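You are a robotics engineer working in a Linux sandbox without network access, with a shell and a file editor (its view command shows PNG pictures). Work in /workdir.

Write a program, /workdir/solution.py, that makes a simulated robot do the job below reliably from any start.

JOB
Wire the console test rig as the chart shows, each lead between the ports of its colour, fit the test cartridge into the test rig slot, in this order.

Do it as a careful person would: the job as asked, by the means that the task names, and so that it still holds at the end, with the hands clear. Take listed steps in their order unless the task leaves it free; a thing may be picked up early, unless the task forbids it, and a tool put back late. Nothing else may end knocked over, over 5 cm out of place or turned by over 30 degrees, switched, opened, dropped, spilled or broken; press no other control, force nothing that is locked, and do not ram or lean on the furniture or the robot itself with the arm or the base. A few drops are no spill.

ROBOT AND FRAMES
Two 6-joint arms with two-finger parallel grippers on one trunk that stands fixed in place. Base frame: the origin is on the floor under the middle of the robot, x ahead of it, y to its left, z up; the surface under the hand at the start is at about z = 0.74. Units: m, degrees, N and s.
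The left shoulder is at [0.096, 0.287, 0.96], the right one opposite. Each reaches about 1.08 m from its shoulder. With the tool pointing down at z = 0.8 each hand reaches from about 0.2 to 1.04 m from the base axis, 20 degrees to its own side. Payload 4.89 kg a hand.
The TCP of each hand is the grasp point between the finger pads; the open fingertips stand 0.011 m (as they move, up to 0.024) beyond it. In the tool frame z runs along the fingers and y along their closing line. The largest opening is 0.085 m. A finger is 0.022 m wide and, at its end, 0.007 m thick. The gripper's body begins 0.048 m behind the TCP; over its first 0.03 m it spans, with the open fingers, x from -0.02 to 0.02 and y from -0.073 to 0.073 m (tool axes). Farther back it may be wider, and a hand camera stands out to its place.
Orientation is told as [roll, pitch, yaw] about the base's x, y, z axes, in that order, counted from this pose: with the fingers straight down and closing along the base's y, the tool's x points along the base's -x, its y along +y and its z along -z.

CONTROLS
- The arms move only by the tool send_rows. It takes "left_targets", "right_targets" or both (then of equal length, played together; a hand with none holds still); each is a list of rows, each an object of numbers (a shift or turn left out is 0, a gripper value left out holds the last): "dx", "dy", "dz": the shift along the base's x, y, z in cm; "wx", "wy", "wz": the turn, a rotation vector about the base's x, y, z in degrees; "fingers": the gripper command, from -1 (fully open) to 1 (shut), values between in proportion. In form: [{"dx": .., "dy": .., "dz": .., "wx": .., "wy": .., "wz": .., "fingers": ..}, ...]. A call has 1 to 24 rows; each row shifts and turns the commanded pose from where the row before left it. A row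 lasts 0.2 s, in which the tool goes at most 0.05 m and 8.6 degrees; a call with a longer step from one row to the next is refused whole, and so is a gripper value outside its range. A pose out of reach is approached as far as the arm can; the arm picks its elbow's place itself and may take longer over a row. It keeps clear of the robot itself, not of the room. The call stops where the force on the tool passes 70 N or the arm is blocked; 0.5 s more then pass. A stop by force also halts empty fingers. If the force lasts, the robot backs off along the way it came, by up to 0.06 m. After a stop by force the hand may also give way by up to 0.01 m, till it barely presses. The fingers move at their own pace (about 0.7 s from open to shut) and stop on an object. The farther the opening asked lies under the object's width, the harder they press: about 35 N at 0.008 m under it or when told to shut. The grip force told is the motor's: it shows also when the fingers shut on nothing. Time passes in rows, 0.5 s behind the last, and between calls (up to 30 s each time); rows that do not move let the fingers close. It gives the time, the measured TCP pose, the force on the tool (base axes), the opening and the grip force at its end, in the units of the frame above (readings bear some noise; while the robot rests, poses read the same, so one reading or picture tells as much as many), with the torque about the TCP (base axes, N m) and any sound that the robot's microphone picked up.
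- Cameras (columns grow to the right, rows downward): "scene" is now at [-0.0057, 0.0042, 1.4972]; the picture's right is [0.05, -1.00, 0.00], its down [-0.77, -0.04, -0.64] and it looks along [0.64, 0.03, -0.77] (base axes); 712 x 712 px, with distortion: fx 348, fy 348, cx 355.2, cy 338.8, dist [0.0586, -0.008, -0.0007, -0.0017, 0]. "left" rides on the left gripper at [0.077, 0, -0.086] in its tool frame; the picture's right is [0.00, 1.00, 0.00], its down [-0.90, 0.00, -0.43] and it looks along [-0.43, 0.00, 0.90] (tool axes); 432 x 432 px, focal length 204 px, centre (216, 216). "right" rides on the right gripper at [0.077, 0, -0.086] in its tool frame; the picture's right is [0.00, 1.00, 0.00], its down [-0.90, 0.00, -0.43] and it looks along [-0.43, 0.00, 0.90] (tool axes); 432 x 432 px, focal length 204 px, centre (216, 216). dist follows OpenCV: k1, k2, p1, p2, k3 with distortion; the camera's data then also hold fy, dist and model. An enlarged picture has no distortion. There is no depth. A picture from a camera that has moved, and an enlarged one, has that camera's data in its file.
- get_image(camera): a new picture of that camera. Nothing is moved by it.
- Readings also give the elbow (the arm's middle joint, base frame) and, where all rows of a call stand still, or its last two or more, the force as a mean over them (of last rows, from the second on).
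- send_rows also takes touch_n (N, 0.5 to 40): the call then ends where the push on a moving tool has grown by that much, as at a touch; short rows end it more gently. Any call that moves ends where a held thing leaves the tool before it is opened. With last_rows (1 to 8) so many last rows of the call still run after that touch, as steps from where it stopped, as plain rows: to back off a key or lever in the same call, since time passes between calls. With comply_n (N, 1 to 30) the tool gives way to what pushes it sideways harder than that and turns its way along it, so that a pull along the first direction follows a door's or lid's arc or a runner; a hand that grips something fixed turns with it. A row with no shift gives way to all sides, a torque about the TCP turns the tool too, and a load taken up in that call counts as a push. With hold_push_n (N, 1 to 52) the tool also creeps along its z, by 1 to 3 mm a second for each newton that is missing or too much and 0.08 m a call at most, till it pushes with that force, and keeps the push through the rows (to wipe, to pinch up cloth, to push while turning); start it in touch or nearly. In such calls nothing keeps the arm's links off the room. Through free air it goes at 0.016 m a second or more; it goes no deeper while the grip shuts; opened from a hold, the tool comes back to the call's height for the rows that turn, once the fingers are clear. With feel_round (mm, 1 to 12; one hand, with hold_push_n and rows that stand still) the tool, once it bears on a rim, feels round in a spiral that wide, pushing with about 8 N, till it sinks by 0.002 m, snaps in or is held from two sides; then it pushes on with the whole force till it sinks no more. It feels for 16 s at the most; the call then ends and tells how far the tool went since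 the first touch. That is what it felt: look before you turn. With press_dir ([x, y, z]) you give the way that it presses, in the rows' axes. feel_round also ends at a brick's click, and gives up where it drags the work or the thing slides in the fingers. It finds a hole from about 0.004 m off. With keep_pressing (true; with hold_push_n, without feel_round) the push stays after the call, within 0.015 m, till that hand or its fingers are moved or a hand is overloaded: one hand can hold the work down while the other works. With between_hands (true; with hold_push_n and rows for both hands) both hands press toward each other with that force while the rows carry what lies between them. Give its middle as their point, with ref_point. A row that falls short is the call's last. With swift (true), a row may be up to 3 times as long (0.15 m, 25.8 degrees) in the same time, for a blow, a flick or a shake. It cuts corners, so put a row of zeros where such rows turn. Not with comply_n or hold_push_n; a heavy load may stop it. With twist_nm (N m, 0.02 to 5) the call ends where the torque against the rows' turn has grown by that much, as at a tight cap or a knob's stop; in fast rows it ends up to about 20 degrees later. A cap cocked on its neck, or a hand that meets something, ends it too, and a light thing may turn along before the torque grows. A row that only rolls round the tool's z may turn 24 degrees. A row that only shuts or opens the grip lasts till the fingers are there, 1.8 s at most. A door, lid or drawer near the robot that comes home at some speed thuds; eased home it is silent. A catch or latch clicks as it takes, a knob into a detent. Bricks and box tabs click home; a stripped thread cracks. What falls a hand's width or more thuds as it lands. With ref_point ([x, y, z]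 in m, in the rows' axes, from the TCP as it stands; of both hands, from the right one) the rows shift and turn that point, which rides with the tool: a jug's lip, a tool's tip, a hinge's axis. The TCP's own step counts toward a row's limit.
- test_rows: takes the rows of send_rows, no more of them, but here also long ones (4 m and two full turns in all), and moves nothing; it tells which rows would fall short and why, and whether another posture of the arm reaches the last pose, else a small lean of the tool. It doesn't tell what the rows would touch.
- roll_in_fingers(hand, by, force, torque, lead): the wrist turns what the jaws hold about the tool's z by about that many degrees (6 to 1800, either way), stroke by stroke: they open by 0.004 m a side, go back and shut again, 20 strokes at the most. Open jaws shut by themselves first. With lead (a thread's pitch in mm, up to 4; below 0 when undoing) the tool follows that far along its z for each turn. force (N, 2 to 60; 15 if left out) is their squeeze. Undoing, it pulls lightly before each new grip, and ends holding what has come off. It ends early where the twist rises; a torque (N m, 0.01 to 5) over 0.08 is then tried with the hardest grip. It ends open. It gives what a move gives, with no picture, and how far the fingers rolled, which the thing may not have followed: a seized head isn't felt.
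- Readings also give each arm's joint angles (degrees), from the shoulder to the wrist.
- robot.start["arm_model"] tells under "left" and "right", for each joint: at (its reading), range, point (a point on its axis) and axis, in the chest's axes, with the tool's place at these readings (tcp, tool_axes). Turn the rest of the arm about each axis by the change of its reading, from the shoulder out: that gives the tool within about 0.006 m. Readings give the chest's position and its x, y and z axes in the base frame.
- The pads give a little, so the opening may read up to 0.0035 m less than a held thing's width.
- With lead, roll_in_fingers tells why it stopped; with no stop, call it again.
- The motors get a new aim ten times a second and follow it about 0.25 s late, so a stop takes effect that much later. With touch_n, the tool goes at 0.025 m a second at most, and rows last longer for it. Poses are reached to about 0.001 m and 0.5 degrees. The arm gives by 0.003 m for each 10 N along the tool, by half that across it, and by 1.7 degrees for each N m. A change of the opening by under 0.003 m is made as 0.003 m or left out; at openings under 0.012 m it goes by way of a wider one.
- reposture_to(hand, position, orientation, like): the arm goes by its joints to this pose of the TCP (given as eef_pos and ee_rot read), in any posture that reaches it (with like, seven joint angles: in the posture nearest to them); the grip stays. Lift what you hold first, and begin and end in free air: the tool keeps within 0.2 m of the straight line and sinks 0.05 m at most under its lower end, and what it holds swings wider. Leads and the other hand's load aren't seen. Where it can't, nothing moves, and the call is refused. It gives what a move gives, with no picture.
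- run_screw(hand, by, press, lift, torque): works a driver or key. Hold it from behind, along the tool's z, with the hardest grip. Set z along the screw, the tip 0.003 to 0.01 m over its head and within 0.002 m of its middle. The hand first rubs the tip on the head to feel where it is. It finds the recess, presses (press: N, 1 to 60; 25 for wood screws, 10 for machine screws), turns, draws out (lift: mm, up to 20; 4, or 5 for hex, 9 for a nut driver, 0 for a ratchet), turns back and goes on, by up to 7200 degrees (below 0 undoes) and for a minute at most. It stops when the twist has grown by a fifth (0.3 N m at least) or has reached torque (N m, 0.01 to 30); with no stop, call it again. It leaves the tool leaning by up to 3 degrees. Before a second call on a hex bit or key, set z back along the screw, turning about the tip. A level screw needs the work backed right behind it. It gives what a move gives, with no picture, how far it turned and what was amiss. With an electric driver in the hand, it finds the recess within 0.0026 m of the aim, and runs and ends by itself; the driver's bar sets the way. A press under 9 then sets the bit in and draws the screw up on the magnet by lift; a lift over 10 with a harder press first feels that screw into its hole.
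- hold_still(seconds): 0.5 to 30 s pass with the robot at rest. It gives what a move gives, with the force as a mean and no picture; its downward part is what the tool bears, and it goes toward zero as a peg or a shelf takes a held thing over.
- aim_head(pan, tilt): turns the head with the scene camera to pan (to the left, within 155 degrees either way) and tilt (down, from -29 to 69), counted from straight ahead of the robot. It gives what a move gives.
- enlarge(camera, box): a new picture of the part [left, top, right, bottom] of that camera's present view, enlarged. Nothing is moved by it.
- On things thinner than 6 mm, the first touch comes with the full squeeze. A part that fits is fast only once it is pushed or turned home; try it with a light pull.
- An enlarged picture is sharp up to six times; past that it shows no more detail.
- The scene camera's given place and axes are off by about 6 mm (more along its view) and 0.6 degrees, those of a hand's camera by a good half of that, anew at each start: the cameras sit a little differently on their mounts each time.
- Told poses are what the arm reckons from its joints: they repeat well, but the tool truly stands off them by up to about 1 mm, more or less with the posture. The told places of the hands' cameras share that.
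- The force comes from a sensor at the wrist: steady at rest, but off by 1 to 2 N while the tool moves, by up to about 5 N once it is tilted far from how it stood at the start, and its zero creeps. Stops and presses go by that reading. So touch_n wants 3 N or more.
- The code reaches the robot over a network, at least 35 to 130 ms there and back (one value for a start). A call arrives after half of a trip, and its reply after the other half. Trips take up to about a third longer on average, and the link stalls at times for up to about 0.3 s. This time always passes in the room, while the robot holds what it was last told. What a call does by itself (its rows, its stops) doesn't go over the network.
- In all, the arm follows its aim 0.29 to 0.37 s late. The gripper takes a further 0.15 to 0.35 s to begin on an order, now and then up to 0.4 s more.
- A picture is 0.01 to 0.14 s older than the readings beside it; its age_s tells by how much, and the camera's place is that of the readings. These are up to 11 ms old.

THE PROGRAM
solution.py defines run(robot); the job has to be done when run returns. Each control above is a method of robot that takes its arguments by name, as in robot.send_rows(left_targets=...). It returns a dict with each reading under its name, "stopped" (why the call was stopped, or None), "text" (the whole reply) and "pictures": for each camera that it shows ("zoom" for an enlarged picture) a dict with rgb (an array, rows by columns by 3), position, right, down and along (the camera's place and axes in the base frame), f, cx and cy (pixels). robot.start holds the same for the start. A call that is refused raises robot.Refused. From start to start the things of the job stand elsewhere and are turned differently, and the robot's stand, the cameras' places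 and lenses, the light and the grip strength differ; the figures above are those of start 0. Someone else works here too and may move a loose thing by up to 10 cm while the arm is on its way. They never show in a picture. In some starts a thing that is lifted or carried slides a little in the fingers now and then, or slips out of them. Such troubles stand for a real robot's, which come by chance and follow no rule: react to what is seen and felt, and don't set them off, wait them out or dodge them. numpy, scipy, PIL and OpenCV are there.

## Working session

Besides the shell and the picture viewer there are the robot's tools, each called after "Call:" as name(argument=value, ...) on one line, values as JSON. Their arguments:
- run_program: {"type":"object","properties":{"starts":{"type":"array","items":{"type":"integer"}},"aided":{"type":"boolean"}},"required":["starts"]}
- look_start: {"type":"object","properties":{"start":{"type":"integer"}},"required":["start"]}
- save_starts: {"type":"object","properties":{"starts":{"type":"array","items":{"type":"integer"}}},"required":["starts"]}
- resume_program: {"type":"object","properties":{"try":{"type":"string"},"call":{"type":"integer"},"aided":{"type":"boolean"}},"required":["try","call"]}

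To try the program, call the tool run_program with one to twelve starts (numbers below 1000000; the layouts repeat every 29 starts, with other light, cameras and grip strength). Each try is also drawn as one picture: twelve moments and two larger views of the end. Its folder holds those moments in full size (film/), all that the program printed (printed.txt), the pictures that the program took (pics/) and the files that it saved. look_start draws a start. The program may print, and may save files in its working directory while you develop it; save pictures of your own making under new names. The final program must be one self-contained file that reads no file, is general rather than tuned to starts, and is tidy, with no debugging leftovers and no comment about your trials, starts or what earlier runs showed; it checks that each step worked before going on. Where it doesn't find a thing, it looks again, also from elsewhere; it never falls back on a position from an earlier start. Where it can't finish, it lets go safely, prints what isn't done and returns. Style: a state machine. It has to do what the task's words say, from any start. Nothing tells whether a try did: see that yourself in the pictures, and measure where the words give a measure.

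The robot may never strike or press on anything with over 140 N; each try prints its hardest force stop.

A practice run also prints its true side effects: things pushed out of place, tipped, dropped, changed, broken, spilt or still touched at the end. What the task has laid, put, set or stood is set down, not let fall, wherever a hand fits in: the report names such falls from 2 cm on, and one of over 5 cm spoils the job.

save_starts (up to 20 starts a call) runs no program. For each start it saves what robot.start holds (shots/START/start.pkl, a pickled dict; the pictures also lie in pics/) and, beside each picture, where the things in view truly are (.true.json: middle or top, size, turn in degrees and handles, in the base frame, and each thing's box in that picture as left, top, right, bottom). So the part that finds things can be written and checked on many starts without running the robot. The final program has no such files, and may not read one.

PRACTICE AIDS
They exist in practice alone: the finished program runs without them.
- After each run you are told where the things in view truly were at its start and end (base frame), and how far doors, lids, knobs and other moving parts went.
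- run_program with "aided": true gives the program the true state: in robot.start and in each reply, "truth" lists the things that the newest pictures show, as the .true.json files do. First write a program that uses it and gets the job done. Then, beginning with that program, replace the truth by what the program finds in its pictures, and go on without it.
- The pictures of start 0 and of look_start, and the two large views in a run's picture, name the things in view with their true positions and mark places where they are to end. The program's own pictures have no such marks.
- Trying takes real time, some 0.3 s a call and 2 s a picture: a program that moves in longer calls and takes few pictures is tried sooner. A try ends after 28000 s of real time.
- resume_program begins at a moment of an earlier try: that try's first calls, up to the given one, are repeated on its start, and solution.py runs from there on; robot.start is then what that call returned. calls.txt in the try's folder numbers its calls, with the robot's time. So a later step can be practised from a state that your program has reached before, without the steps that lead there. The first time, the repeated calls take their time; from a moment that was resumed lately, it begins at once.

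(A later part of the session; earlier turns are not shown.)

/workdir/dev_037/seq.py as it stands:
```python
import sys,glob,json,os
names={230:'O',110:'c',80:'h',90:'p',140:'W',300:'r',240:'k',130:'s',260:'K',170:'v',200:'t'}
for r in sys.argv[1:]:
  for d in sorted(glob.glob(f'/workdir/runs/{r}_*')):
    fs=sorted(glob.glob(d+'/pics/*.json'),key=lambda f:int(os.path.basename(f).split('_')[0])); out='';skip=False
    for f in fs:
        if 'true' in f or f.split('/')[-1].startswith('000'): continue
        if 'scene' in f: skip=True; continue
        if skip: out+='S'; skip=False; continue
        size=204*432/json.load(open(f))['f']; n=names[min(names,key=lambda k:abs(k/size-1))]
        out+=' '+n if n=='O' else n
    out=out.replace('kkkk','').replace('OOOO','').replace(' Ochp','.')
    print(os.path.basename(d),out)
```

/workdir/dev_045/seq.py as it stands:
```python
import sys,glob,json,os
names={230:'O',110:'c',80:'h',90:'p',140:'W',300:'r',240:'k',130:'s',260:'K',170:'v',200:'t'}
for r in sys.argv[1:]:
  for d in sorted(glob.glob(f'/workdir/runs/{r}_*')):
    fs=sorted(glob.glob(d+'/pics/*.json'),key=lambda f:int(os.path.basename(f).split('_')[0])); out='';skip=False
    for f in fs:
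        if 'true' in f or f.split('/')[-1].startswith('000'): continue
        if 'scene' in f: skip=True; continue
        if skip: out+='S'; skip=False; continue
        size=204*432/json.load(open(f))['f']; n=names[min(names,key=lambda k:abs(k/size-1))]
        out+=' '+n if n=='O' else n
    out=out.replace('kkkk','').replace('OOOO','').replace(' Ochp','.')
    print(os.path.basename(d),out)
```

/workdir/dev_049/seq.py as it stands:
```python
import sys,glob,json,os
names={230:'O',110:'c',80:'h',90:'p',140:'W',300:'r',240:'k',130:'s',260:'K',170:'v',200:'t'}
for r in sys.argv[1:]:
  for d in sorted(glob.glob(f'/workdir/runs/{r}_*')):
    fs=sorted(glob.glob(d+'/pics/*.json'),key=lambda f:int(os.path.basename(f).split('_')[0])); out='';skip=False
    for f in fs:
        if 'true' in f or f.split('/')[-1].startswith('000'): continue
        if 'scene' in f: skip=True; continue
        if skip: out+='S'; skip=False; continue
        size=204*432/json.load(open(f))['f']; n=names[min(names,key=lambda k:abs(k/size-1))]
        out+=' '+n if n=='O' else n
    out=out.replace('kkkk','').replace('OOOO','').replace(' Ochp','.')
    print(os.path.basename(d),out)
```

Call:
run_program(starts=[790,791,792,793,794,796,799,804,812,814,821,823])

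```text
start 790: the program ran to its end; ended at 544 s after 303 calls; force stops 0; side effects: none; picture: runs/051_start790/film.png
truly, at the start (base frame, m): patch lead middle [0.563, 0.428, 0.743]; power plug middle [0.658, 0.441, 0.746], turned -95.0 degrees; power plug middle [0.654, 0.4, 0.746], turned -95.0 degrees; patch lead middle [0.556, 0.501, 0.743]; phono plug middle [0.648, 0.522, 0.746], turned -90.0 degrees; phono plug middle [0.648, 0.48, 0.746], turned -90.0 degrees; patch lead middle [0.795, 0.46, 0.743]; phono plug middle [0.886, 0.489, 0.746], turned -85.0 degrees; phono plug middle [0.89, 0.447, 0.746], turned -85.0 degrees; patch lead middle [0.542, -0.558, 0.745]; phono plug middle [0.635, -0.538, 0.746], turned -88.0 degrees; phono plug middle [0.636, -0.57, 0.746], turned -90.0 degrees; patch lead middle [0.615, -0.579, 0.743]; monitor plug middle [0.713, -0.573, 0.746], turned -98.0 degrees; monitor plug middle [0.707, -0.614, 0.746], turned -97.0 degrees; test cartridge middle [0.71, 0.318, 0.785], turned -1.0 degrees
truly, at the end (base frame, m): patch lead middle [0.576, 0.179, 0.763]; power plug middle [0.665, 0.224, 0.784], turned -91.0 degrees; power plug middle [0.663, 0.132, 0.784], turned -91.0 degrees; patch lead middle [0.593, -0.103, 0.77]; phono plug middle [0.656, -0.191, 0.784], turned -93.0 degrees; phono plug middle [0.66, -0.019, 0.784], turned -90.0 degrees; patch lead middle [0.582, -0.014, 0.763]; phono plug middle [0.662, 0.072, 0.784], turned -91.0 degrees; phono plug middle [0.658, -0.101, 0.784], turned -92.0 degrees; patch lead middle [0.606, -0.051, 0.764]; phono plug middle [0.657, -0.146, 0.784], turned -92.0 degrees; phono plug middle [0.661, 0.027, 0.784], turned -92.0 degrees; patch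 lead middle [0.567, -0.299, 0.763]; monitor plug middle [0.657, -0.245, 0.784], turned -91.0 degrees; monitor plug middle [0.655, -0.358, 0.784], turned -91.0 degrees; test cartridge middle [0.73, 0.055, 0.847], turned -92.0 degrees
Done: the rig is wired and the cartridge is fitted.

start 791: the program ran to its end; ended at 491 s after 292 calls; force stops 0; side effects: none; picture: runs/051_start791/film.png
truly, at the start (base frame, m): patch lead middle [0.562, 0.526, 0.743]; power plug middle [0.653, 0.556, 0.746], turned -85.0 degrees; power plug middle [0.657, 0.514, 0.746], turned -85.0 degrees; patch lead middle [0.459, 0.616, 0.742]; phono plug middle [0.554, 0.621, 0.746], turned -100.0 degrees; phono plug middle [0.547, 0.579, 0.746], turned -100.0 degrees; patch lead middle [0.779, 0.518, 0.743]; phono plug middle [0.859, 0.568, 0.746], turned -71.0 degrees; phono plug middle [0.874, 0.529, 0.746], turned -70.0 degrees; patch lead middle [0.686, -0.512, 0.743]; phono plug middle [0.779, -0.49, 0.746], turned -89.0 degrees; phono plug middle [0.779, -0.532, 0.746], turned -89.0 degrees; patch lead middle [0.615, -0.485, 0.745]; monitor plug middle [0.712, -0.471, 0.746], turned -94.0 degrees; monitor plug middle [0.709, -0.513, 0.746], turned -96.0 degrees; test cartridge middle [0.717, 0.424, 0.785], turned -8.0 degrees
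truly, at the end (base frame, m): patch lead middle [0.567, 0.303, 0.762]; power plug middle [0.661, 0.336, 0.784], turned -98.0 degrees; power plug middle [0.648, 0.245, 0.784], turned -98.0 degrees; patch lead middle [0.537, 0.022, 0.763]; phono plug middle [0.626, 0.096, 0.784], turned -97.0 degrees; phono plug middle [0.602, -0.074, 0.784], turned -99.0 degrees; patch lead middle [0.546, 0.106, 0.772]; phono plug middle [0.639, 0.185, 0.784], turned -97.0 degrees; phono plug middle [0.614, 0.014, 0.784], turned -98.0 degrees; patch lead middle [0.545, 0.075, 0.774]; phono plug middle [0.608, -0.03, 0.784], turned -100.0 degrees; phono plug middle [0.633, 0.141, 0.784], turned 83.0 degrees; patch lead middle [0.5, -0.172, 0.763]; monitor plug middle [0.596, -0.129, 0.784], turned -98.0 degrees; monitor plug middle [0.58, -0.24, 0.784], turned -98.0 degrees; test cartridge middle [0.705, 0.161, 0.847], turned -98.0 degrees
Done: the rig is wired and the cartridge is fitted.

start 792: the program ran to its end; ended at 527 s after 297 calls; force stops 0; side effects: none; picture: runs/051_start792/film.png
truly, at the start (base frame, m): patch lead middle [0.518, 0.452, 0.745]; power plug middle [0.608, 0.483, 0.746], turned -86.0 degrees; power plug middle [0.611, 0.441, 0.746], turned -86.0 degrees; patch lead middle [0.444, 0.469, 0.743]; phono plug middle [0.539, 0.475, 0.746], turned -99.0 degrees; phono plug middle [0.533, 0.434, 0.746], turned -99.0 degrees; patch lead middle [0.791, 0.382, 0.743]; phono plug middle [0.873, 0.411, 0.746], turned -69.0 degrees; phono plug middle [0.888, 0.372, 0.746], turned -69.0 degrees; patch lead middle [0.527, -0.549, 0.743]; phono plug middle [0.622, -0.538, 0.746], turned -96.0 degrees; phono plug middle [0.617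, -0.58, 0.746], turned -97.0 degrees; patch lead middle [0.587, -0.578, 0.744]; monitor plug middle [0.685, -0.586, 0.746], turned -108.0 degrees; monitor plug middle [0.672, -0.626, 0.746], turned -107.0 degrees; test cartridge middle [0.663, 0.334, 0.785], turned -6.0 degrees
truly, at the end (base frame, m): patch lead middle [0.519, 0.206, 0.762]; power plug middle [0.611, 0.244, 0.784], turned -96.0 degrees; power plug middle [0.601, 0.153, 0.784], turned -96.0 degrees; patch lead middle [0.498, -0.074, 0.763]; phono plug middle [0.585, 0.003, 0.784], turned -95.0 degrees; phono plug middle [0.567, -0.168, 0.784], turned -98.0 degrees; patch lead middle [0.52, 0.013, 0.772]; phono plug middle [0.576, -0.078, 0.783], turned -98.0 degrees; phono plug middle [0.594, 0.093, 0.784], turned -95.0 degrees; patch lead middle [0.536, -0.031, 0.774]; phono plug middle [0.571, -0.124, 0.784], turned -96.0 degrees; phono plug middle [0.589, 0.049, 0.784], turned -97.0 degrees; patch lead middle [0.468, -0.263, 0.781]; monitor plug middle [0.552, -0.335, 0.784], turned -96.0 degrees; monitor plug middle [0.563, -0.222, 0.784], turned 85.0 degrees; test cartridge middle [0.661, 0.071, 0.847], turned -96.0 degrees
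Done: the rig is wired and the cartridge is fitted.

start 793: the program ran to its end; ended at 502 s after 291 calls; force stops 0; side effects: none; picture: runs/051_start793/film.png
truly, at the start (base frame, m): patch lead middle [0.603, 0.562, 0.743]; power plug middle [0.694, 0.596, 0.746], turned -87.0 degrees; power plug middle [0.696, 0.554, 0.746], turned -87.0 degrees; patch lead middle [0.451, 0.624, 0.743]; phono plug middle [0.546, 0.619, 0.746], turned -105.0 degrees; phono plug middle [0.534, 0.579, 0.746], turned -105.0 degrees; patch lead middle [0.76, 0.45, 0.751]; phono plug middle [0.84, 0.498, 0.746], turned -72.0 degrees; phono plug middle [0.853, 0.458, 0.746], turned -72.0 degrees; patch lead middle [0.489, -0.434, 0.743]; phono plug middle [0.583, -0.418, 0.746], turned -93.0 degrees; phono plug middle [0.581, -0.46, 0.746], turned -93.0 degrees; patch lead middle [0.578, -0.505, 0.743]; monitor plug middle [0.675, -0.493, 0.746], turned -95.0 degrees; monitor plug middle [0.672, -0.535, 0.746], turned -95.0 degrees; test cartridge middle [0.659, 0.431, 0.785], turned -4.0 degrees
truly, at the end (base frame, m): patch lead middle [0.517, 0.295, 0.762]; power plug middle [0.609, 0.339, 0.784], turned -94.0 degrees; power plug middle [0.602, 0.248, 0.783], turned -94.0 degrees; patch lead middle [0.506, 0.018, 0.763]; phono plug middle [0.59, 0.098, 0.784], turned -93.0 degrees; phono plug middle [0.577, -0.074, 0.784], turned -95.0 degrees; patch lead middle [0.511, 0.107, 0.768]; phono plug middle [0.597, 0.188, 0.784], turned -94.0 degrees; phono plug middle [0.584, 0.015, 0.784], turned -95.0 degrees; patch lead middle [0.507, 0.063, 0.764]; phono plug middle [0.594, 0.143, 0.784], turned -93.0 degrees; phono plug middle [0.581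, -0.029, 0.784], turned -95.0 degrees; patch lead middle [0.514, -0.162, 0.768]; monitor plug middle [0.567, -0.241, 0.784], turned -95.0 degrees; monitor plug middle [0.576, -0.128, 0.784], turned -95.0 degrees; test cartridge middle [0.664, 0.168, 0.847], turned -95.0 degrees
Done: the rig is wired and the cartridge is fitted.

start 794: the program ran to its end; ended at 603 s after 339 calls; force stops 0; side effects: none; picture: runs/051_start794/film.png
truly, at the start (base frame, m): patch lead middle [0.478, 0.557, 0.745]; power plug middle [0.559, 0.62, 0.746], turned -62.0 degrees; power plug middle [0.574, 0.555, 0.746], turned -75.0 degrees; patch lead middle [0.545, 0.613, 0.743]; phono plug middle [0.638, 0.629, 0.746], turned -94.0 degrees; phono plug middle [0.637, 0.587, 0.746], turned -91.0 degrees; patch lead middle [0.771, 0.462, 0.747]; phono plug middle [0.821, 0.459, 0.746], turned -60.0 degrees; phono plug middle [0.842, 0.423, 0.746], turned -60.0 degrees; patch lead middle [0.454, -0.459, 0.743]; phono plug middle [0.541, -0.419, 0.746], turned -75.0 degrees; phono plug middle [0.548, -0.459, 0.746], turned -80.0 degrees; patch lead middle [0.465, -0.523, 0.743]; monitor plug middle [0.561, -0.511, 0.746], turned -94.0 degrees; monitor plug middle [0.559, -0.552, 0.746], turned -95.0 degrees; test cartridge middle [0.666, 0.445, 0.785], turned -4.0 degrees
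truly, at the end (base frame, m): patch lead middle [0.525, 0.313, 0.763]; power plug middle [0.617, 0.353, 0.784], turned -93.0 degrees; power plug middle [0.611, 0.262, 0.784], turned -94.0 degrees; patch lead middle [0.517, 0.031, 0.764]; phono plug middle [0.601, 0.111, 0.784], turned -93.0 degrees; phono plug middle [0.59, -0.061, 0.784], turned -95.0 degrees; patch lead middle [0.571, 0.13, 0.804]; phono plug middle [0.596, 0.029, 0.784], turned -94.0 degrees; phono plug middle [0.607, 0.201, 0.784], turned -92.0 degrees; patch lead middle [0.572, 0.077, 0.792]; phono plug middle [0.593, -0.016, 0.784], turned -94.0 degrees; phono plug middle [0.604, 0.157, 0.783], turned -104.0 degrees; patch lead middle [0.495, -0.162, 0.783]; monitor plug middle [0.582, -0.228, 0.784], turned -94.0 degrees; monitor plug middle [0.589, -0.115, 0.784], turned -98.0 degrees; test cartridge middle [0.675, 0.182, 0.847], turned -94.0 degrees
Done: the rig is wired and the cartridge is fitted.

start 796: the program ran to its end; ended at 527 s after 293 calls; force stops 0; side effects: none; picture: runs/051_start796/film.png
truly, at the start (base frame, m): patch lead middle [0.533, 0.498, 0.743]; power plug middle [0.629, 0.502, 0.746], turned -100.0 degrees; power plug middle [0.621, 0.46, 0.746], turned -100.0 degrees; patch lead middle [0.538, 0.556, 0.743]; phono plug middle [0.631, 0.578, 0.746], turned -90.0 degrees; phono plug middle [0.631, 0.536, 0.746], turned -90.0 degrees; patch lead middle [0.799, 0.467, 0.743]; phono plug middle [0.879, 0.515, 0.746], turned -69.0 degrees; phono plug middle [0.895, 0.475, 0.746], turned -69.0 degrees; patch lead middle [0.566, -0.544, 0.743]; phono plug middle [0.655, -0.509, 0.746], turned -81.0 degrees; phono plug middle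 [0.661, -0.551, 0.746], turned -81.0 degrees; patch lead middle [0.642, -0.539, 0.744]; monitor plug middle [0.739, -0.514, 0.746], turned -99.0 degrees; monitor plug middle [0.733, -0.555, 0.746], turned -99.0 degrees; test cartridge middle [0.687, 0.392, 0.785], turned 2.0 degrees
truly, at the end (base frame, m): patch lead middle [0.561, 0.245, 0.762]; power plug middle [0.648, 0.295, 0.784], turned -88.0 degrees; power plug middle [0.651, 0.203, 0.784], turned -88.0 degrees; patch lead middle [0.582, -0.036, 0.763]; phono plug middle [0.657, 0.053, 0.784], turned -87.0 degrees; phono plug middle [0.663, -0.119, 0.784], turned -89.0 degrees; patch lead middle [0.577, 0.054, 0.766]; phono plug middle [0.653, 0.143, 0.784], turned -87.0 degrees; phono plug middle [0.66, -0.03, 0.784], turned -88.0 degrees; patch lead middle [0.613, 0.008, 0.788]; phono plug middle [0.662, -0.075, 0.783], turned -88.0 degrees; phono plug middle [0.655, 0.098, 0.784], turned -90.0 degrees; patch lead middle [0.632, -0.224, 0.771]; monitor plug middle [0.672, -0.286, 0.784], turned -88.0 degrees; monitor plug middle [0.668, -0.173, 0.784], turned -88.0 degrees; test cartridge middle [0.723, 0.131, 0.847], turned -88.0 degrees
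Done: the rig is wired and the cartridge is fitted.

start 799: the program ran to its end; ended at 606 s after 340 calls; force stops 0; side effects: none; picture: runs/051_start799/film.png
truly, at the start (base frame, m): patch lead middle [0.63, 0.471, 0.743]; power plug middle [0.721, 0.5, 0.746], turned -85.0 degrees; power plug middle [0.725, 0.458, 0.746], turned -85.0 degrees; patch lead middle [0.606, 0.551, 0.743]; phono plug middle [0.698, 0.572, 0.746], turned -90.0 degrees; phono plug middle [0.698, 0.53, 0.746], turned -90.0 degrees; patch lead middle [0.912, 0.33, 0.743]; phono plug middle [0.986, 0.39, 0.746], turned -64.0 degrees; phono plug middle [1.004, 0.352, 0.746], turned -64.0 degrees; patch lead middle [0.612, -0.544, 0.743]; phono plug middle [0.707, -0.534, 0.746], turned -96.0 degrees; phono plug middle [0.702, -0.576, 0.746], turned -96.0 degrees; patch lead middle [0.689, -0.592, 0.744]; monitor plug middle [0.778, -0.562, 0.746], turned -76.0 degrees; monitor plug middle [0.788, -0.603, 0.746], turned -76.0 degrees; test cartridge middle [0.746, 0.391, 0.785], turned -1.0 degrees
truly, at the end (base frame, m): patch lead middle [0.649, 0.273, 0.767]; power plug middle [0.701, 0.205, 0.784], turned -91.0 degrees; power plug middle [0.702, 0.297, 0.784], turned -91.0 degrees; patch lead middle [0.619, -0.031, 0.765]; phono plug middle [0.699, 0.054, 0.784], turned -90.0 degrees; phono plug middle [0.697, -0.118, 0.784], turned -92.0 degrees; patch lead middle [0.653, 0.058, 0.799]; phono plug middle [0.698, -0.028, 0.784], turned -91.0 degrees; phono plug middle [0.7, 0.145, 0.784], turned -91.0 degrees; patch lead middle [0.619, 0.018, 0.784]; phono plug middle [0.698, -0.073, 0.784], turned -91.0 degrees; phono plug middle [0.699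, 0.1, 0.784], turned 90.0 degrees; patch lead middle [0.658, -0.209, 0.762]; monitor plug middle [0.698, -0.285, 0.784], turned -91.0 degrees; monitor plug middle [0.699, -0.172, 0.784], turned -91.0 degrees; test cartridge middle [0.769, 0.129, 0.847], turned -91.0 degrees
Done: the rig is wired and the cartridge is fitted.

start 804: the program ran to its end; ended at 493 s after 291 calls; force stops 0; side effects: none; picture: runs/051_start804/film.png
truly, at the start (base frame, m): patch lead middle [0.443, 0.415, 0.743]; power plug middle [0.533, 0.448, 0.746], turned -83.0 degrees; power plug middle [0.538, 0.406, 0.746], turned -83.0 degrees; patch lead middle [0.332, 0.491, 0.74]; phono plug middle [0.424, 0.515, 0.746], turned -88.0 degrees; phono plug middle [0.426, 0.473, 0.746], turned -88.0 degrees; patch lead middle [0.588, 0.451, 0.743]; phono plug middle [0.667, 0.485, 0.746], turned -80.0 degrees; phono plug middle [0.674, 0.443, 0.746], turned -80.0 degrees; patch lead middle [0.42, -0.533, 0.743]; phono plug middle [0.515, -0.528, 0.746], turned -100.0 degrees; phono plug middle [0.508, -0.569, 0.746], turned -100.0 degrees; patch lead middle [0.535, -0.521, 0.743]; monitor plug middle [0.633, -0.52, 0.746], turned -101.0 degrees; monitor plug middle [0.624, -0.561, 0.746], turned -101.0 degrees; test cartridge middle [0.583, 0.334, 0.785], turned 1.0 degrees
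truly, at the end (base frame, m): patch lead middle [0.493, 0.214, 0.766]; power plug middle [0.545, 0.146, 0.784], turned -89.0 degrees; power plug middle [0.543, 0.237, 0.784], turned -88.0 degrees; patch lead middle [0.485, -0.092, 0.773]; phono plug middle [0.553, -0.177, 0.784], turned -90.0 degrees; phono plug middle [0.548, -0.005, 0.784], turned -87.0 degrees; patch lead middle [0.472, -0.003, 0.768]; phono plug middle [0.546, 0.085, 0.784], turned -88.0 degrees; phono plug middle [0.55, -0.087, 0.784], turned -90.0 degrees; patch lead middle [0.47, -0.048, 0.762]; phono plug middle [0.547, 0.04, 0.784], turned -87.0 degrees; phono plug middle [0.552, -0.132, 0.784], turned -89.0 degrees; patch lead middle [0.467, -0.295, 0.783]; monitor plug middle [0.559, -0.344, 0.784], turned 91.0 degrees; monitor plug middle [0.557, -0.231, 0.784], turned -88.0 degrees; test cartridge middle [0.615, 0.072, 0.847], turned -89.0 degrees
Done: the rig is wired and the cartridge is fitted.

start 812: the program ran to its end; ended at 606 s after 332 calls; force stops 0; side effects: none; picture: runs/051_start812/film.png
truly, at the start (base frame, m): patch lead middle [0.655, 0.533, 0.743]; power plug middle [0.749, 0.554, 0.746], turned -90.0 degrees; power plug middle [0.749, 0.512, 0.746], turned -90.0 degrees; patch lead middle [0.656, 0.601, 0.743]; phono plug middle [0.748, 0.622, 0.746], turned -90.0 degrees; phono plug middle [0.748, 0.58, 0.746], turned -90.0 degrees; patch lead middle [0.795, 0.581, 0.746]; phono plug middle [0.848, 0.573, 0.746], turned -125.0 degrees; phono plug middle [0.824, 0.539, 0.746], turned -125.0 degrees; patch lead middle [0.583, -0.475, 0.743]; phono plug middle [0.659, -0.417, 0.746], turned -65.0 degrees; phono plug middle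 [0.677, -0.455, 0.746], turned -65.0 degrees; patch lead middle [0.756, -0.552, 0.743]; monitor plug middle [0.84, -0.502, 0.746], turned -72.0 degrees; monitor plug middle [0.854, -0.542, 0.746], turned -72.0 degrees; test cartridge middle [0.818, 0.417, 0.785], turned -1.0 degrees
truly, at the end (base frame, m): patch lead middle [0.685, 0.278, 0.762]; power plug middle [0.774, 0.323, 0.784], turned -91.0 degrees; power plug middle [0.773, 0.231, 0.784], turned -91.0 degrees; patch lead middle [0.694, -0.001, 0.796]; phono plug middle [0.769, -0.092, 0.784], turned -91.0 degrees; phono plug middle [0.771, 0.081, 0.784], turned 90.0 degrees; patch lead middle [0.724, 0.105, 0.786]; phono plug middle [0.77, -0.002, 0.784], turned -93.0 degrees; phono plug middle [0.772, 0.17, 0.784], turned 90.0 degrees; patch lead middle [0.738, 0.039, 0.78]; phono plug middle [0.769, -0.047, 0.784], turned -91.0 degrees; phono plug middle [0.771, 0.126, 0.784], turned -93.0 degrees; patch lead middle [0.679, -0.196, 0.78]; monitor plug middle [0.769, -0.259, 0.784], turned -91.0 degrees; monitor plug middle [0.771, -0.146, 0.784], turned 90.0 degrees; test cartridge middle [0.84, 0.155, 0.847], turned -91.0 degrees
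Done: the rig is wired and the cartridge is fitted.

start 814: the program ran to its end; ended at 525 s after 294 calls; force stops 0; side effects: none; picture: runs/051_start814/film.png
truly, at the start (base frame, m): patch lead middle [0.597, 0.512, 0.743]; power plug middle [0.688, 0.541, 0.746], turned -85.0 degrees; power plug middle [0.692, 0.499, 0.746], turned -85.0 degrees; patch lead middle [0.606, 0.604, 0.743]; phono plug middle [0.698, 0.628, 0.746], turned -88.0 degrees; phono plug middle [0.7, 0.586, 0.746], turned -88.0 degrees; patch lead middle [0.896, 0.516, 0.743]; phono plug middle [0.991, 0.516, 0.746], turned -103.0 degrees; phono plug middle [0.982, 0.475, 0.746], turned -103.0 degrees; patch lead middle [0.551, -0.465, 0.743]; phono plug middle [0.644, -0.442, 0.746], turned -88.0 degrees; phono plug middle [0.645, -0.483, 0.746], turned -88.0 degrees; patch lead middle [0.713, -0.468, 0.743]; monitor plug middle [0.807, -0.444, 0.746], turned -118.0 degrees; monitor plug middle [0.787, -0.481, 0.746], turned -118.0 degrees; test cartridge middle [0.733, 0.428, 0.785], turned 0.0 degrees
truly, at the end (base frame, m): patch lead middle [0.637, 0.308, 0.765]; power plug middle [0.689, 0.241, 0.783], turned -90.0 degrees; power plug middle [0.69, 0.333, 0.784], turned -90.0 degrees; patch lead middle [0.611, 0.005, 0.762]; phono plug middle [0.689, 0.091, 0.784], turned -90.0 degrees; phono plug middle [0.688, -0.082, 0.784], turned -91.0 degrees; patch lead middle [0.609, 0.094, 0.766]; phono plug middle [0.689, 0.181, 0.784], turned -89.0 degrees; phono plug middle [0.688, 0.008, 0.784], turned -91.0 degrees; patch lead middle [0.65, 0.05, 0.776]; phono plug middle [0.688, -0.037, 0.784], turned -90.0 degrees; phono plug middle [0.689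, 0.136, 0.784], turned -92.0 degrees; patch lead middle [0.606, -0.213, 0.764]; monitor plug middle [0.69, -0.136, 0.784], turned -90.0 degrees; monitor plug middle [0.69, -0.249, 0.784], turned -91.0 degrees; test cartridge middle [0.758, 0.166, 0.847], turned -90.0 degrees
Done: the rig is wired and the cartridge is fitted.

start 821: the program ran to its end; ended at 534 s after 311 calls; force stops 0; side effects: none; picture: runs/051_start821/film.png
truly, at the start (base frame, m): patch lead middle [0.518, 0.452, 0.745]; power plug middle [0.608, 0.483, 0.746], turned -86.0 degrees; power plug middle [0.611, 0.441, 0.746], turned -86.0 degrees; patch lead middle [0.444, 0.469, 0.743]; phono plug middle [0.539, 0.475, 0.746], turned -99.0 degrees; phono plug middle [0.533, 0.434, 0.746], turned -99.0 degrees; patch lead middle [0.791, 0.382, 0.743]; phono plug middle [0.873, 0.411, 0.746], turned -69.0 degrees; phono plug middle [0.888, 0.372, 0.746], turned -69.0 degrees; patch lead middle [0.527, -0.549, 0.743]; phono plug middle [0.622, -0.538, 0.746], turned -96.0 degrees; phono plug middle [0.617, -0.58, 0.746], turned -97.0 degrees; patch lead middle [0.587, -0.578, 0.744]; monitor plug middle [0.685, -0.586, 0.746], turned -108.0 degrees; monitor plug middle [0.672, -0.626, 0.746], turned -107.0 degrees; test cartridge middle [0.663, 0.334, 0.785], turned -6.0 degrees
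truly, at the end (base frame, m): patch lead middle [0.517, 0.21, 0.767]; power plug middle [0.611, 0.244, 0.784], turned -96.0 degrees; power plug middle [0.601, 0.153, 0.784], turned -97.0 degrees; patch lead middle [0.497, -0.074, 0.765]; phono plug middle [0.585, 0.003, 0.784], turned -95.0 degrees; phono plug middle [0.567, -0.168, 0.784], turned -97.0 degrees; patch lead middle [0.517, 0.014, 0.786]; phono plug middle [0.576, -0.079, 0.784], turned -97.0 degrees; phono plug middle [0.594, 0.093, 0.784], turned -95.0 degrees; patch lead middle [0.512, -0.029, 0.795]; phono plug middle [0.571, -0.124, 0.784], turned -96.0 degrees; phono plug middle [0.589, 0.048, 0.783], turned 86.0 degrees; patch lead middle [0.468, -0.264, 0.782]; monitor plug middle [0.552, -0.335, 0.784], turned -96.0 degrees; monitor plug middle [0.563, -0.222, 0.784], turned 85.0 degrees; test cartridge middle [0.661, 0.071, 0.847], turned -96.0 degrees
Done: the rig is wired and the cartridge is fitted.

start 823: the program ran to its end; ended at 593 s after 337 calls; force stops 0; side effects: none; picture: runs/051_start823/film.png
truly, at the start (base frame, m): patch lead middle [0.478, 0.557, 0.745]; power plug middle [0.559, 0.62, 0.746], turned -62.0 degrees; power plug middle [0.574, 0.555, 0.746], turned -75.0 degrees; patch lead middle [0.545, 0.613, 0.743]; phono plug middle [0.638, 0.629, 0.746], turned -94.0 degrees; phono plug middle [0.637, 0.587, 0.746], turned -91.0 degrees; patch lead middle [0.771, 0.462, 0.747]; phono plug middle [0.821, 0.459, 0.746], turned -60.0 degrees; phono plug middle [0.842, 0.423, 0.746], turned -60.0 degrees; patch lead middle [0.454, -0.459, 0.743]; phono plug middle [0.541, -0.419, 0.746], turned -75.0 degrees; phono plug middle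 [0.548, -0.459, 0.746], turned -80.0 degrees; patch lead middle [0.465, -0.523, 0.743]; monitor plug middle [0.561, -0.511, 0.746], turned -94.0 degrees; monitor plug middle [0.559, -0.552, 0.746], turned -95.0 degrees; test cartridge middle [0.666, 0.445, 0.785], turned -4.0 degrees
truly, at the end (base frame, m): patch lead middle [0.525, 0.313, 0.763]; power plug middle [0.617, 0.353, 0.784], turned -93.0 degrees; power plug middle [0.611, 0.262, 0.784], turned -94.0 degrees; patch lead middle [0.517, 0.03, 0.765]; phono plug middle [0.601, 0.111, 0.784], turned -93.0 degrees; phono plug middle [0.59, -0.061, 0.784], turned -94.0 degrees; patch lead middle [0.576, 0.131, 0.799]; phono plug middle [0.596, 0.029, 0.784], turned -94.0 degrees; phono plug middle [0.607, 0.201, 0.784], turned -93.0 degrees; patch lead middle [0.572, 0.077, 0.79]; phono plug middle [0.593, -0.016, 0.784], turned -94.0 degrees; phono plug middle [0.604, 0.157, 0.784], turned 95.0 degrees; patch lead middle [0.546, -0.154, 0.762]; monitor plug middle [0.582, -0.228, 0.784], turned -94.0 degrees; monitor plug middle [0.589, -0.115, 0.784], turned -94.0 degrees; test cartridge middle [0.674, 0.182, 0.847], turned -94.0 degrees
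Done: the rig is wired and the cartridge is fitted.
```

```bash
cd /workdir && python3 dev/seq.py 051 | cut -c1-220; cat runs/051_start*/printed.txt | sort | uniq -c; cat dev/mont.py; ls runs/051_start794/pics | grep png | tr '\n' ' '; echo; tail -3 runs/051_start794/calls.txt | cut -c1-300; grep -il "left the\|thud\|slip" runs/049_*/calls.txt runs/050_*/calls.txt runs/051_*/calls.txt
```

```text
051_start790 SrrSSS O....hp......WWWWWKvvts
051_start791 SrrSSS..........WWWWWKvvts
051_start792 SrrSSS.. O........WWWWWKvvts
051_start793 SrrSSS..........WWWWWKvvts
051_start794 SrrSSS.. O......hphp...pWWWWWKvvts
051_start796 SrrSSS..........WWWWWKvvts
051_start799 SrrSSS. Ohp O OSSS.........WWWWWKvvtWKvvts
051_start804 SrrSSS O..........WWWWWKvvts
051_start812 SrrSSS....... OSSS Ohp OSSS...WWWWWKvvts
051_start814 SrrSSS..........WWWWWKvvts
051_start821 SrrSSS.. O..... Och...WWWWWKvvts
051_start823 SrrSSS.. O......hphp...WWWWWKvvts
     12 Done: the rig is wired and the cartridge is fitted.
import sys,glob,cv2,numpy as np,os
def mont(files,out,cols=3,size=432):
    ims=[]
    for f in files:
        im=cv2.imread(f); im=cv2.resize(im,(size,size),interpolation=cv2.INTER_AREA)
        cv2.putText(im,os.path.basename(f)[:-4],(3,15),0,0.5,(0,255,255),1); ims.append(im)
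    while len(ims)%cols: ims.append(ims[0]*0)
    cv2.imwrite(out,np.vstack([np.hstack(ims[i:i+cols]) for i in range(0,len(ims),cols)]))
if __name__=='__main__':
    run=sorted(glob.glob(f'runs/{sys.argv[1]}*'))[-1]
    cols=int(sys.argv[2]); size=int(sys.argv[3])
    fs=sorted(glob.glob(run+'/pics/*.png'),key=lambda f:int(os.path.basename(f).split('_')[0]))
    sel=[]
    for a in sys.argv[4:]:
        lo,hi=(map(int,a.split('-')) if '-' in a else (int(a),int(a)))
        sel+=[f for f in fs if lo<=int(os.path.basename(f).split('_')[0])<=hi]
    mont(sel,'tmp/a.png',cols,size); print(run,len(sel))
000_left.png 000_right.png 000_scene.png 004_scene.png 005_zoom.png 007_zoom.png 009_zoom.png 012_zoom.png 014_zoom.png 017_zoom.png 022_zoom.png 025_zoom.png 027_zoom.png 030_zoom.png 032_zoom.png 036_scene.png 037_zoom.png 038_scene.png 039_zoom.png 040_scene.png 041_zoom.png 043_zoom.png 045_zoom.png 058_zoom.png 060_zoom.png 073_zoom.png 076_zoom.png 084_zoom.png 087_zoom.png 100_zoom.png 102_zoom.png 105_zoom.png 116_zoom.png 118_zoom.png 129_zoom.png 132_zoom.png 140_zoom.png 142_zoom.png 154_zoom.png 156_zoom.png 166_zoom.png 169_zoom.png 180_zoom.png 182_zoom.png 190_zoom.png 192_zoom.png 204_zoom.png 206_zoom.png 217_zoom.png 219_zoom.png 230_zoom.png 232_zoom.png 239_zoom.png 242_zoom.png 250_zoom.png 252_zoom.png 262_zoom.png 264_zoom.png 277_zoom.png 279_zoom.png 287_zoom.png 289_zoom.png 301_zoom.png 303_zoom.png 313_zoom.png 315_zoom.png 325_zoom.png 327_zoom.png 336_zoom.png 338_zoom.png 340_zoom.png 351_zoom.png 353_zoom.png 355_zoom.png 357_zoom.png 359_zoom.png 361_zoom.png 363_zoom.png 365_zoom.png 367_zoom.png 383_zoom.png 
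337 599.9 s send_rows
338 600.0 s enlarge
339 603.1 s send_rows
```

```bash
cd /workdir && python3 dev/mont.py 051_start794 4 360 338-383 && cp tmp/a.png tmp/b794.png; ls runs/051_start799/pics | grep png | tr '\n' ' '; echo; python3 dev/mont.py 051_start799 5 300 43-120 && cp tmp/a.png tmp/b799a.png; python3 dev/mont.py 051_start799 5 300 330-400 && cp tmp/a.png tmp/b799b.png
```

```text
runs/051_start794 12
000_left.png 000_right.png 000_scene.png 003_scene.png 004_zoom.png 006_zoom.png 009_zoom.png 011_zoom.png 014_zoom.png 016_zoom.png 022_zoom.png 024_zoom.png 026_zoom.png 029_zoom.png 031_zoom.png 035_scene.png 036_zoom.png 037_scene.png 038_zoom.png 039_scene.png 040_zoom.png 042_zoom.png 045_zoom.png 057_zoom.png 059_zoom.png 072_zoom.png 085_zoom.png 087_zoom.png 099_zoom.png 102_zoom.png 104_scene.png 105_zoom.png 106_scene.png 107_zoom.png 108_scene.png 109_zoom.png 111_zoom.png 114_zoom.png 122_zoom.png 124_zoom.png 137_zoom.png 139_zoom.png 150_zoom.png 152_zoom.png 163_zoom.png 166_zoom.png 173_zoom.png 175_zoom.png 188_zoom.png 190_zoom.png 200_zoom.png 202_zoom.png 213_zoom.png 215_zoom.png 223_zoom.png 225_zoom.png 237_zoom.png 239_zoom.png 249_zoom.png 252_zoom.png 262_zoom.png 265_zoom.png 272_zoom.png 274_zoom.png 285_zoom.png 287_zoom.png 297_zoom.png 299_zoom.png 310_zoom.png 312_zoom.png 319_zoom.png 321_zoom.png 332_zoom.png 334_zoom.png 336_zoom.png 339_zoom.png 343_zoom.png 345_zoom.png 347_zoom.png 349_zoom.png 351_zoom.png 359_zoom.png 361_zoom.png 364_zoom.png 366_zoom.png 368_zoom.png 383_zoom.png 
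runs/051_start799 16
runs/051_start799 15
```

View /workdir/tmp/b794.png

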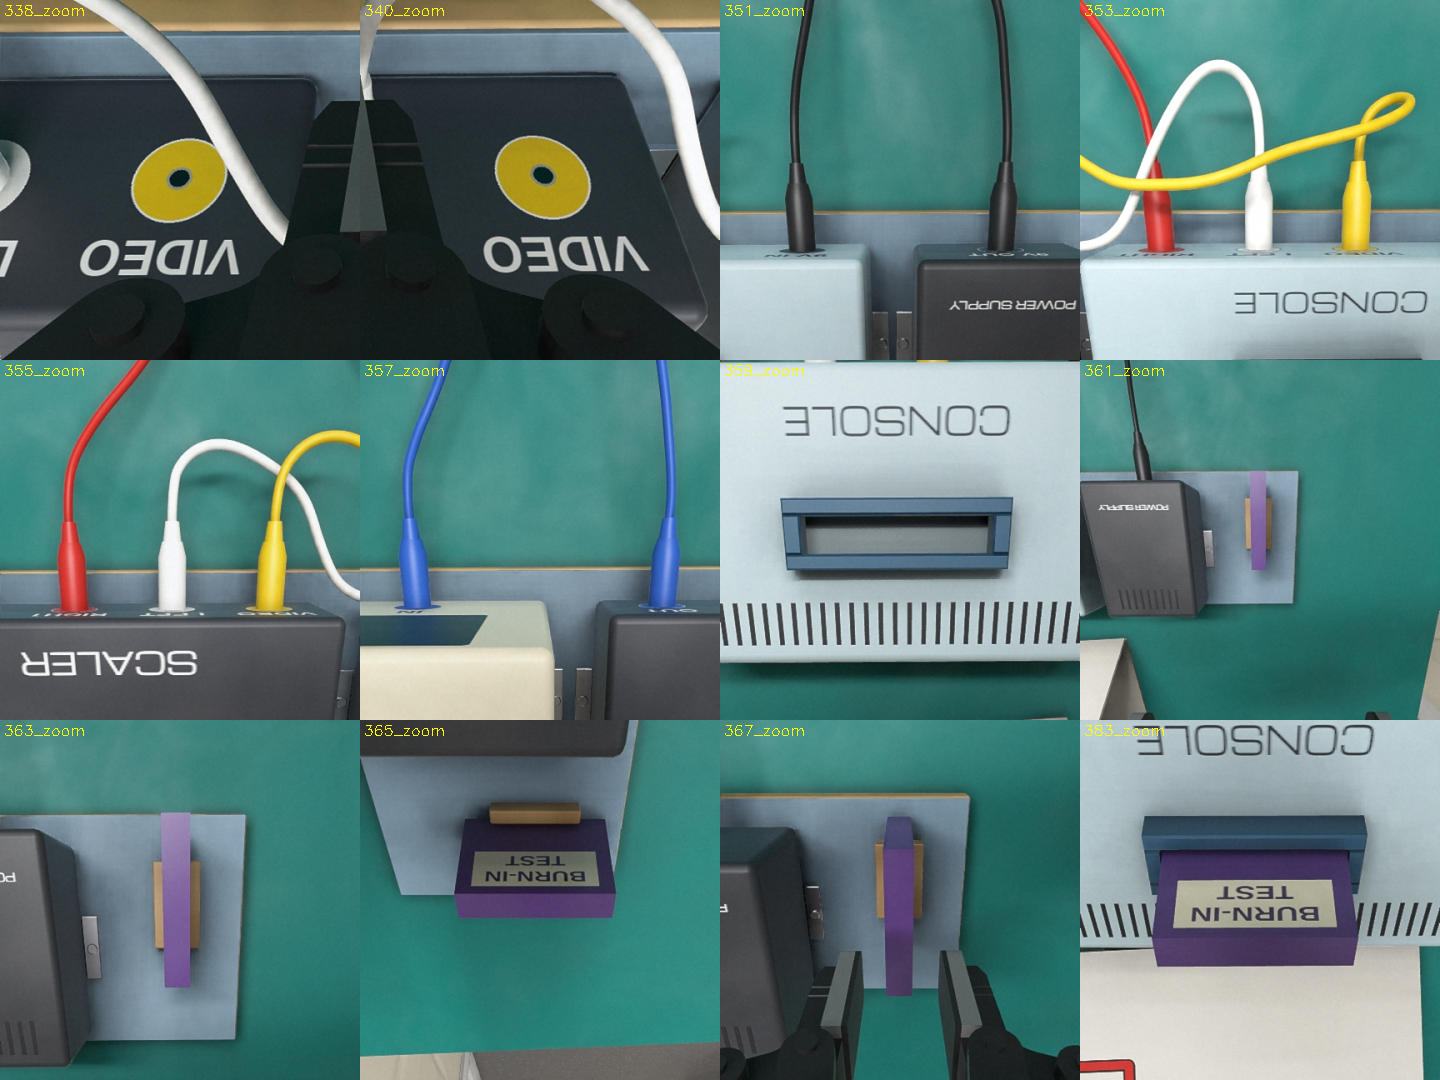

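View /workdir/tmp/b799a.png

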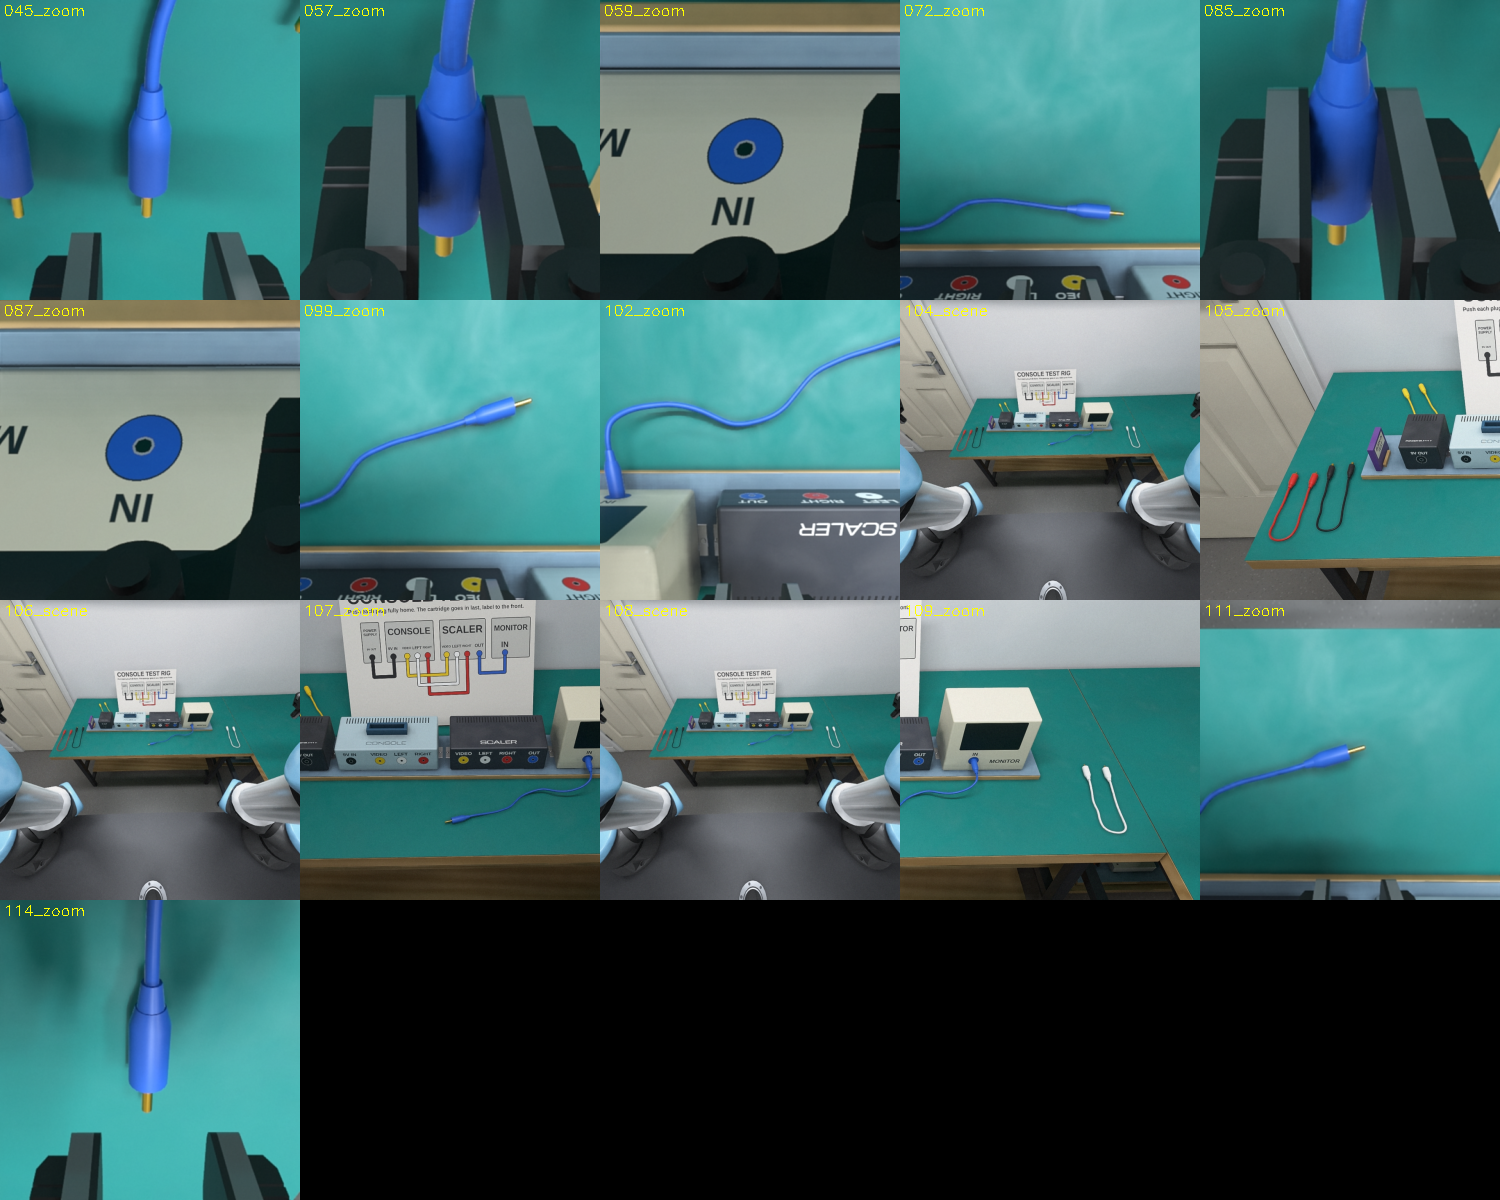

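View /workdir/tmp/b799b.png

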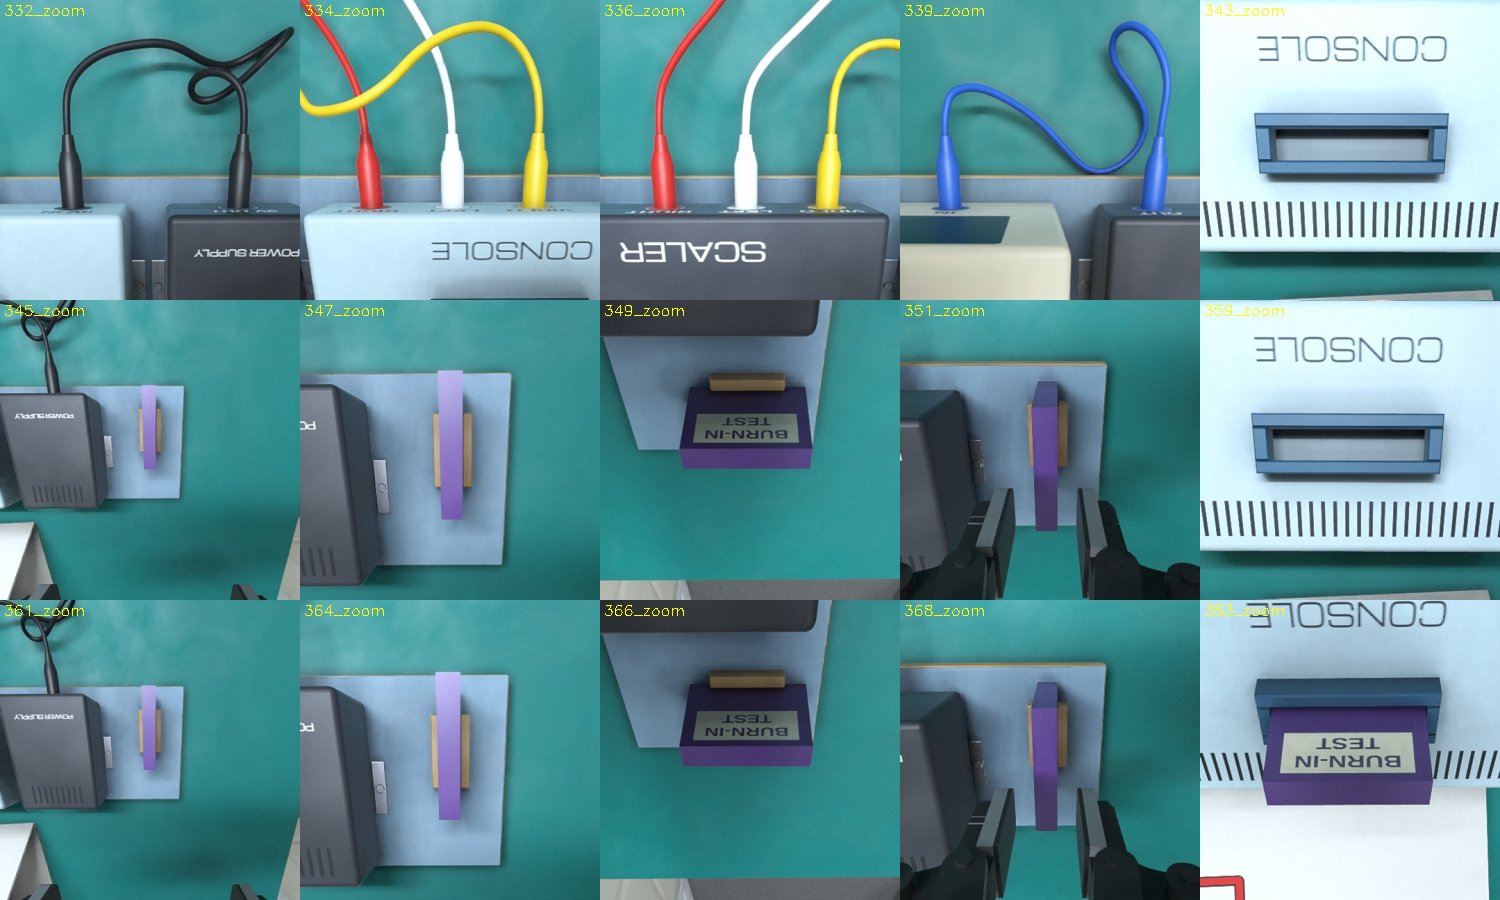

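```bash
cd /workdir && ls runs/051_start799; sed -n 48,68p runs/051_start799/calls.txt; echo ...; sed -n 305,322p runs/051_start799/calls.txt; grep -n "    def " solution.py | sed -n '/survey/,$p' | head -70; sed -n 1,30p dev/replay.py
```

```text
calls.txt
film
film.png
pics
printed.txt
solution.py
48 83.1 s send_rows
49 83.2 s enlarge
50 85.3 s send_rows
51 86.2 s send_rows
52 87.4 s send_rows
53 91.8 s send_rows
54 93.6 s send_rows
55 95.3 s send_rows
56 96.6 s send_rows
57 98.2 s send_rows
58 100.9 s send_rows
59 101.0 s enlarge
60 104.1 s send_rows
61 106.0 s send_rows
62 107.7 s send_rows
63 110.2 s send_rows
64 113.9 s send_rows
65 117.3 s send_rows
66 121.6 s send_rows
67 124.6 s send_rows
68 124.6 s enlarge
...
305 539.6 s enlarge
306 542.9 s send_rows
307 543.0 s enlarge
308 546.9 s send_rows
309 547.0 s enlarge
310 547.9 s send_rows
311 550.7 s send_rows
312 552.2 s send_rows
313 554.0 s send_rows
314 555.6 s send_rows
315 557.3 s send_rows
316 560.4 s send_rows
317 560.5 s enlarge
318 563.4 s send_rows
319 563.4 s enlarge
320 564.4 s send_rows
321 564.5 s enlarge
322 567.8 s send_rows
1139:    def survey(self):
1156:    def calibrate(self):
1173:    def sight_rig(self):
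1184:    def sight_ports(self):
1195:    def spot_leads(self):
1205:    def sight_slot(self):
1219:    def back_off(self):
1228:    def empty_hand(self):
1237:    def choose_lead(self):
1247:    def search_places(self):
1259:    def look_down(self, place):
1266:    def search_plans(self):
1275:    def find_plug(self):
1295:    def lay_anew(self):
1302:    def port_poses(self):
1309:    def give_way(self, plan):
1326:    def hold_for(self, plug, least_pitch=None):
1336:    def has_room(self, pose):
1340:    def grasp_pose(self, plug, hold):
1343:    def ease(self, plug, plan):
1349:    def sight_plug(self):
1359:    def take_plug(self):
1385:    def raise_plug(self):
1392:    def holds_plug(self):
1395:    def put_down(self):
1410:    def let_go(self):
1419:    def choose_port(self):
1423:        def cost(choice):
1437:    def hanging(self, x, y, z=HANG_Z):
1445:    def lift_lead(self):
1454:    def lay_lead(self):
1470:    def take_cord(self):
1491:    def spread_lead(self):
1505:    def recover(self):
1515:    def check_hold(self):
1535:    def sight_port(self):
1552:    def push_plug(self):
1559:        def tip_at(x):
1582:    def unplug(self):
1601:    def check_wiring(self):
1622:    def cartridge_places(self):
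1633:    def find_cartridge(self):
1651:    def sight_cartridge(self):
1671:    def standing_pose(self, grasp):
1680:    def take_cartridge(self):
1700:    def holds_cartridge(self):
1703:    def release_cartridge(self, next_state):
1712:    def stand_cartridge(self):
1720:    def push_cartridge(self):
1742:    def check_cartridge(self):
1754:    def finish(self):
1760:    def give_up(self):
exec(open('/workdir/dev/prog.py').read())
KINDS={230:'O',110:'c',80:'h',90:'p',140:'W',300:'r',240:'k',130:'s',260:'K',170:'v',200:'t'}
def looks(d):
    fs=sorted([f for f in glob.glob(d+'/pics/*.json') if 'true' not in f],key=lambda f:int(os.path.basename(f).split('_')[0])); out=[];skip=False
    for f in fs:
        if os.path.basename(f).startswith('000'): continue
        if 'scene' in f: skip=True; continue
        if skip: out.append(('S',f[:-5]+'.png')); skip=False; continue
        size=204*432/json.load(open(f))['f']; out.append((KINDS[min(KINDS,key=lambda k:abs(k/size-1))],f[:-5]+'.png'))
    return out
def left_calibration(d):
    L=looks(d); r=next(f for k,f in L if k=='r'); frame=find_rig(View(pic(r),Frame()))
    ks=[f for k,f in L if k=='k'][:4]; S=[]
    for f in ks:
        v=View(pic(f),frame); S+=[(v.picture,y,u) for ys in PORTS.values() for y in ys for u in [find_port(v,y)] if u is not None]
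    return adjust(frame,S)[:2]
def groups(d):
    G=[];last=None
    for k,f in looks(d):
        if k=='v':
            if last!='v': G.append([])
            G[-1].append(f)
        last=k
    return G
```

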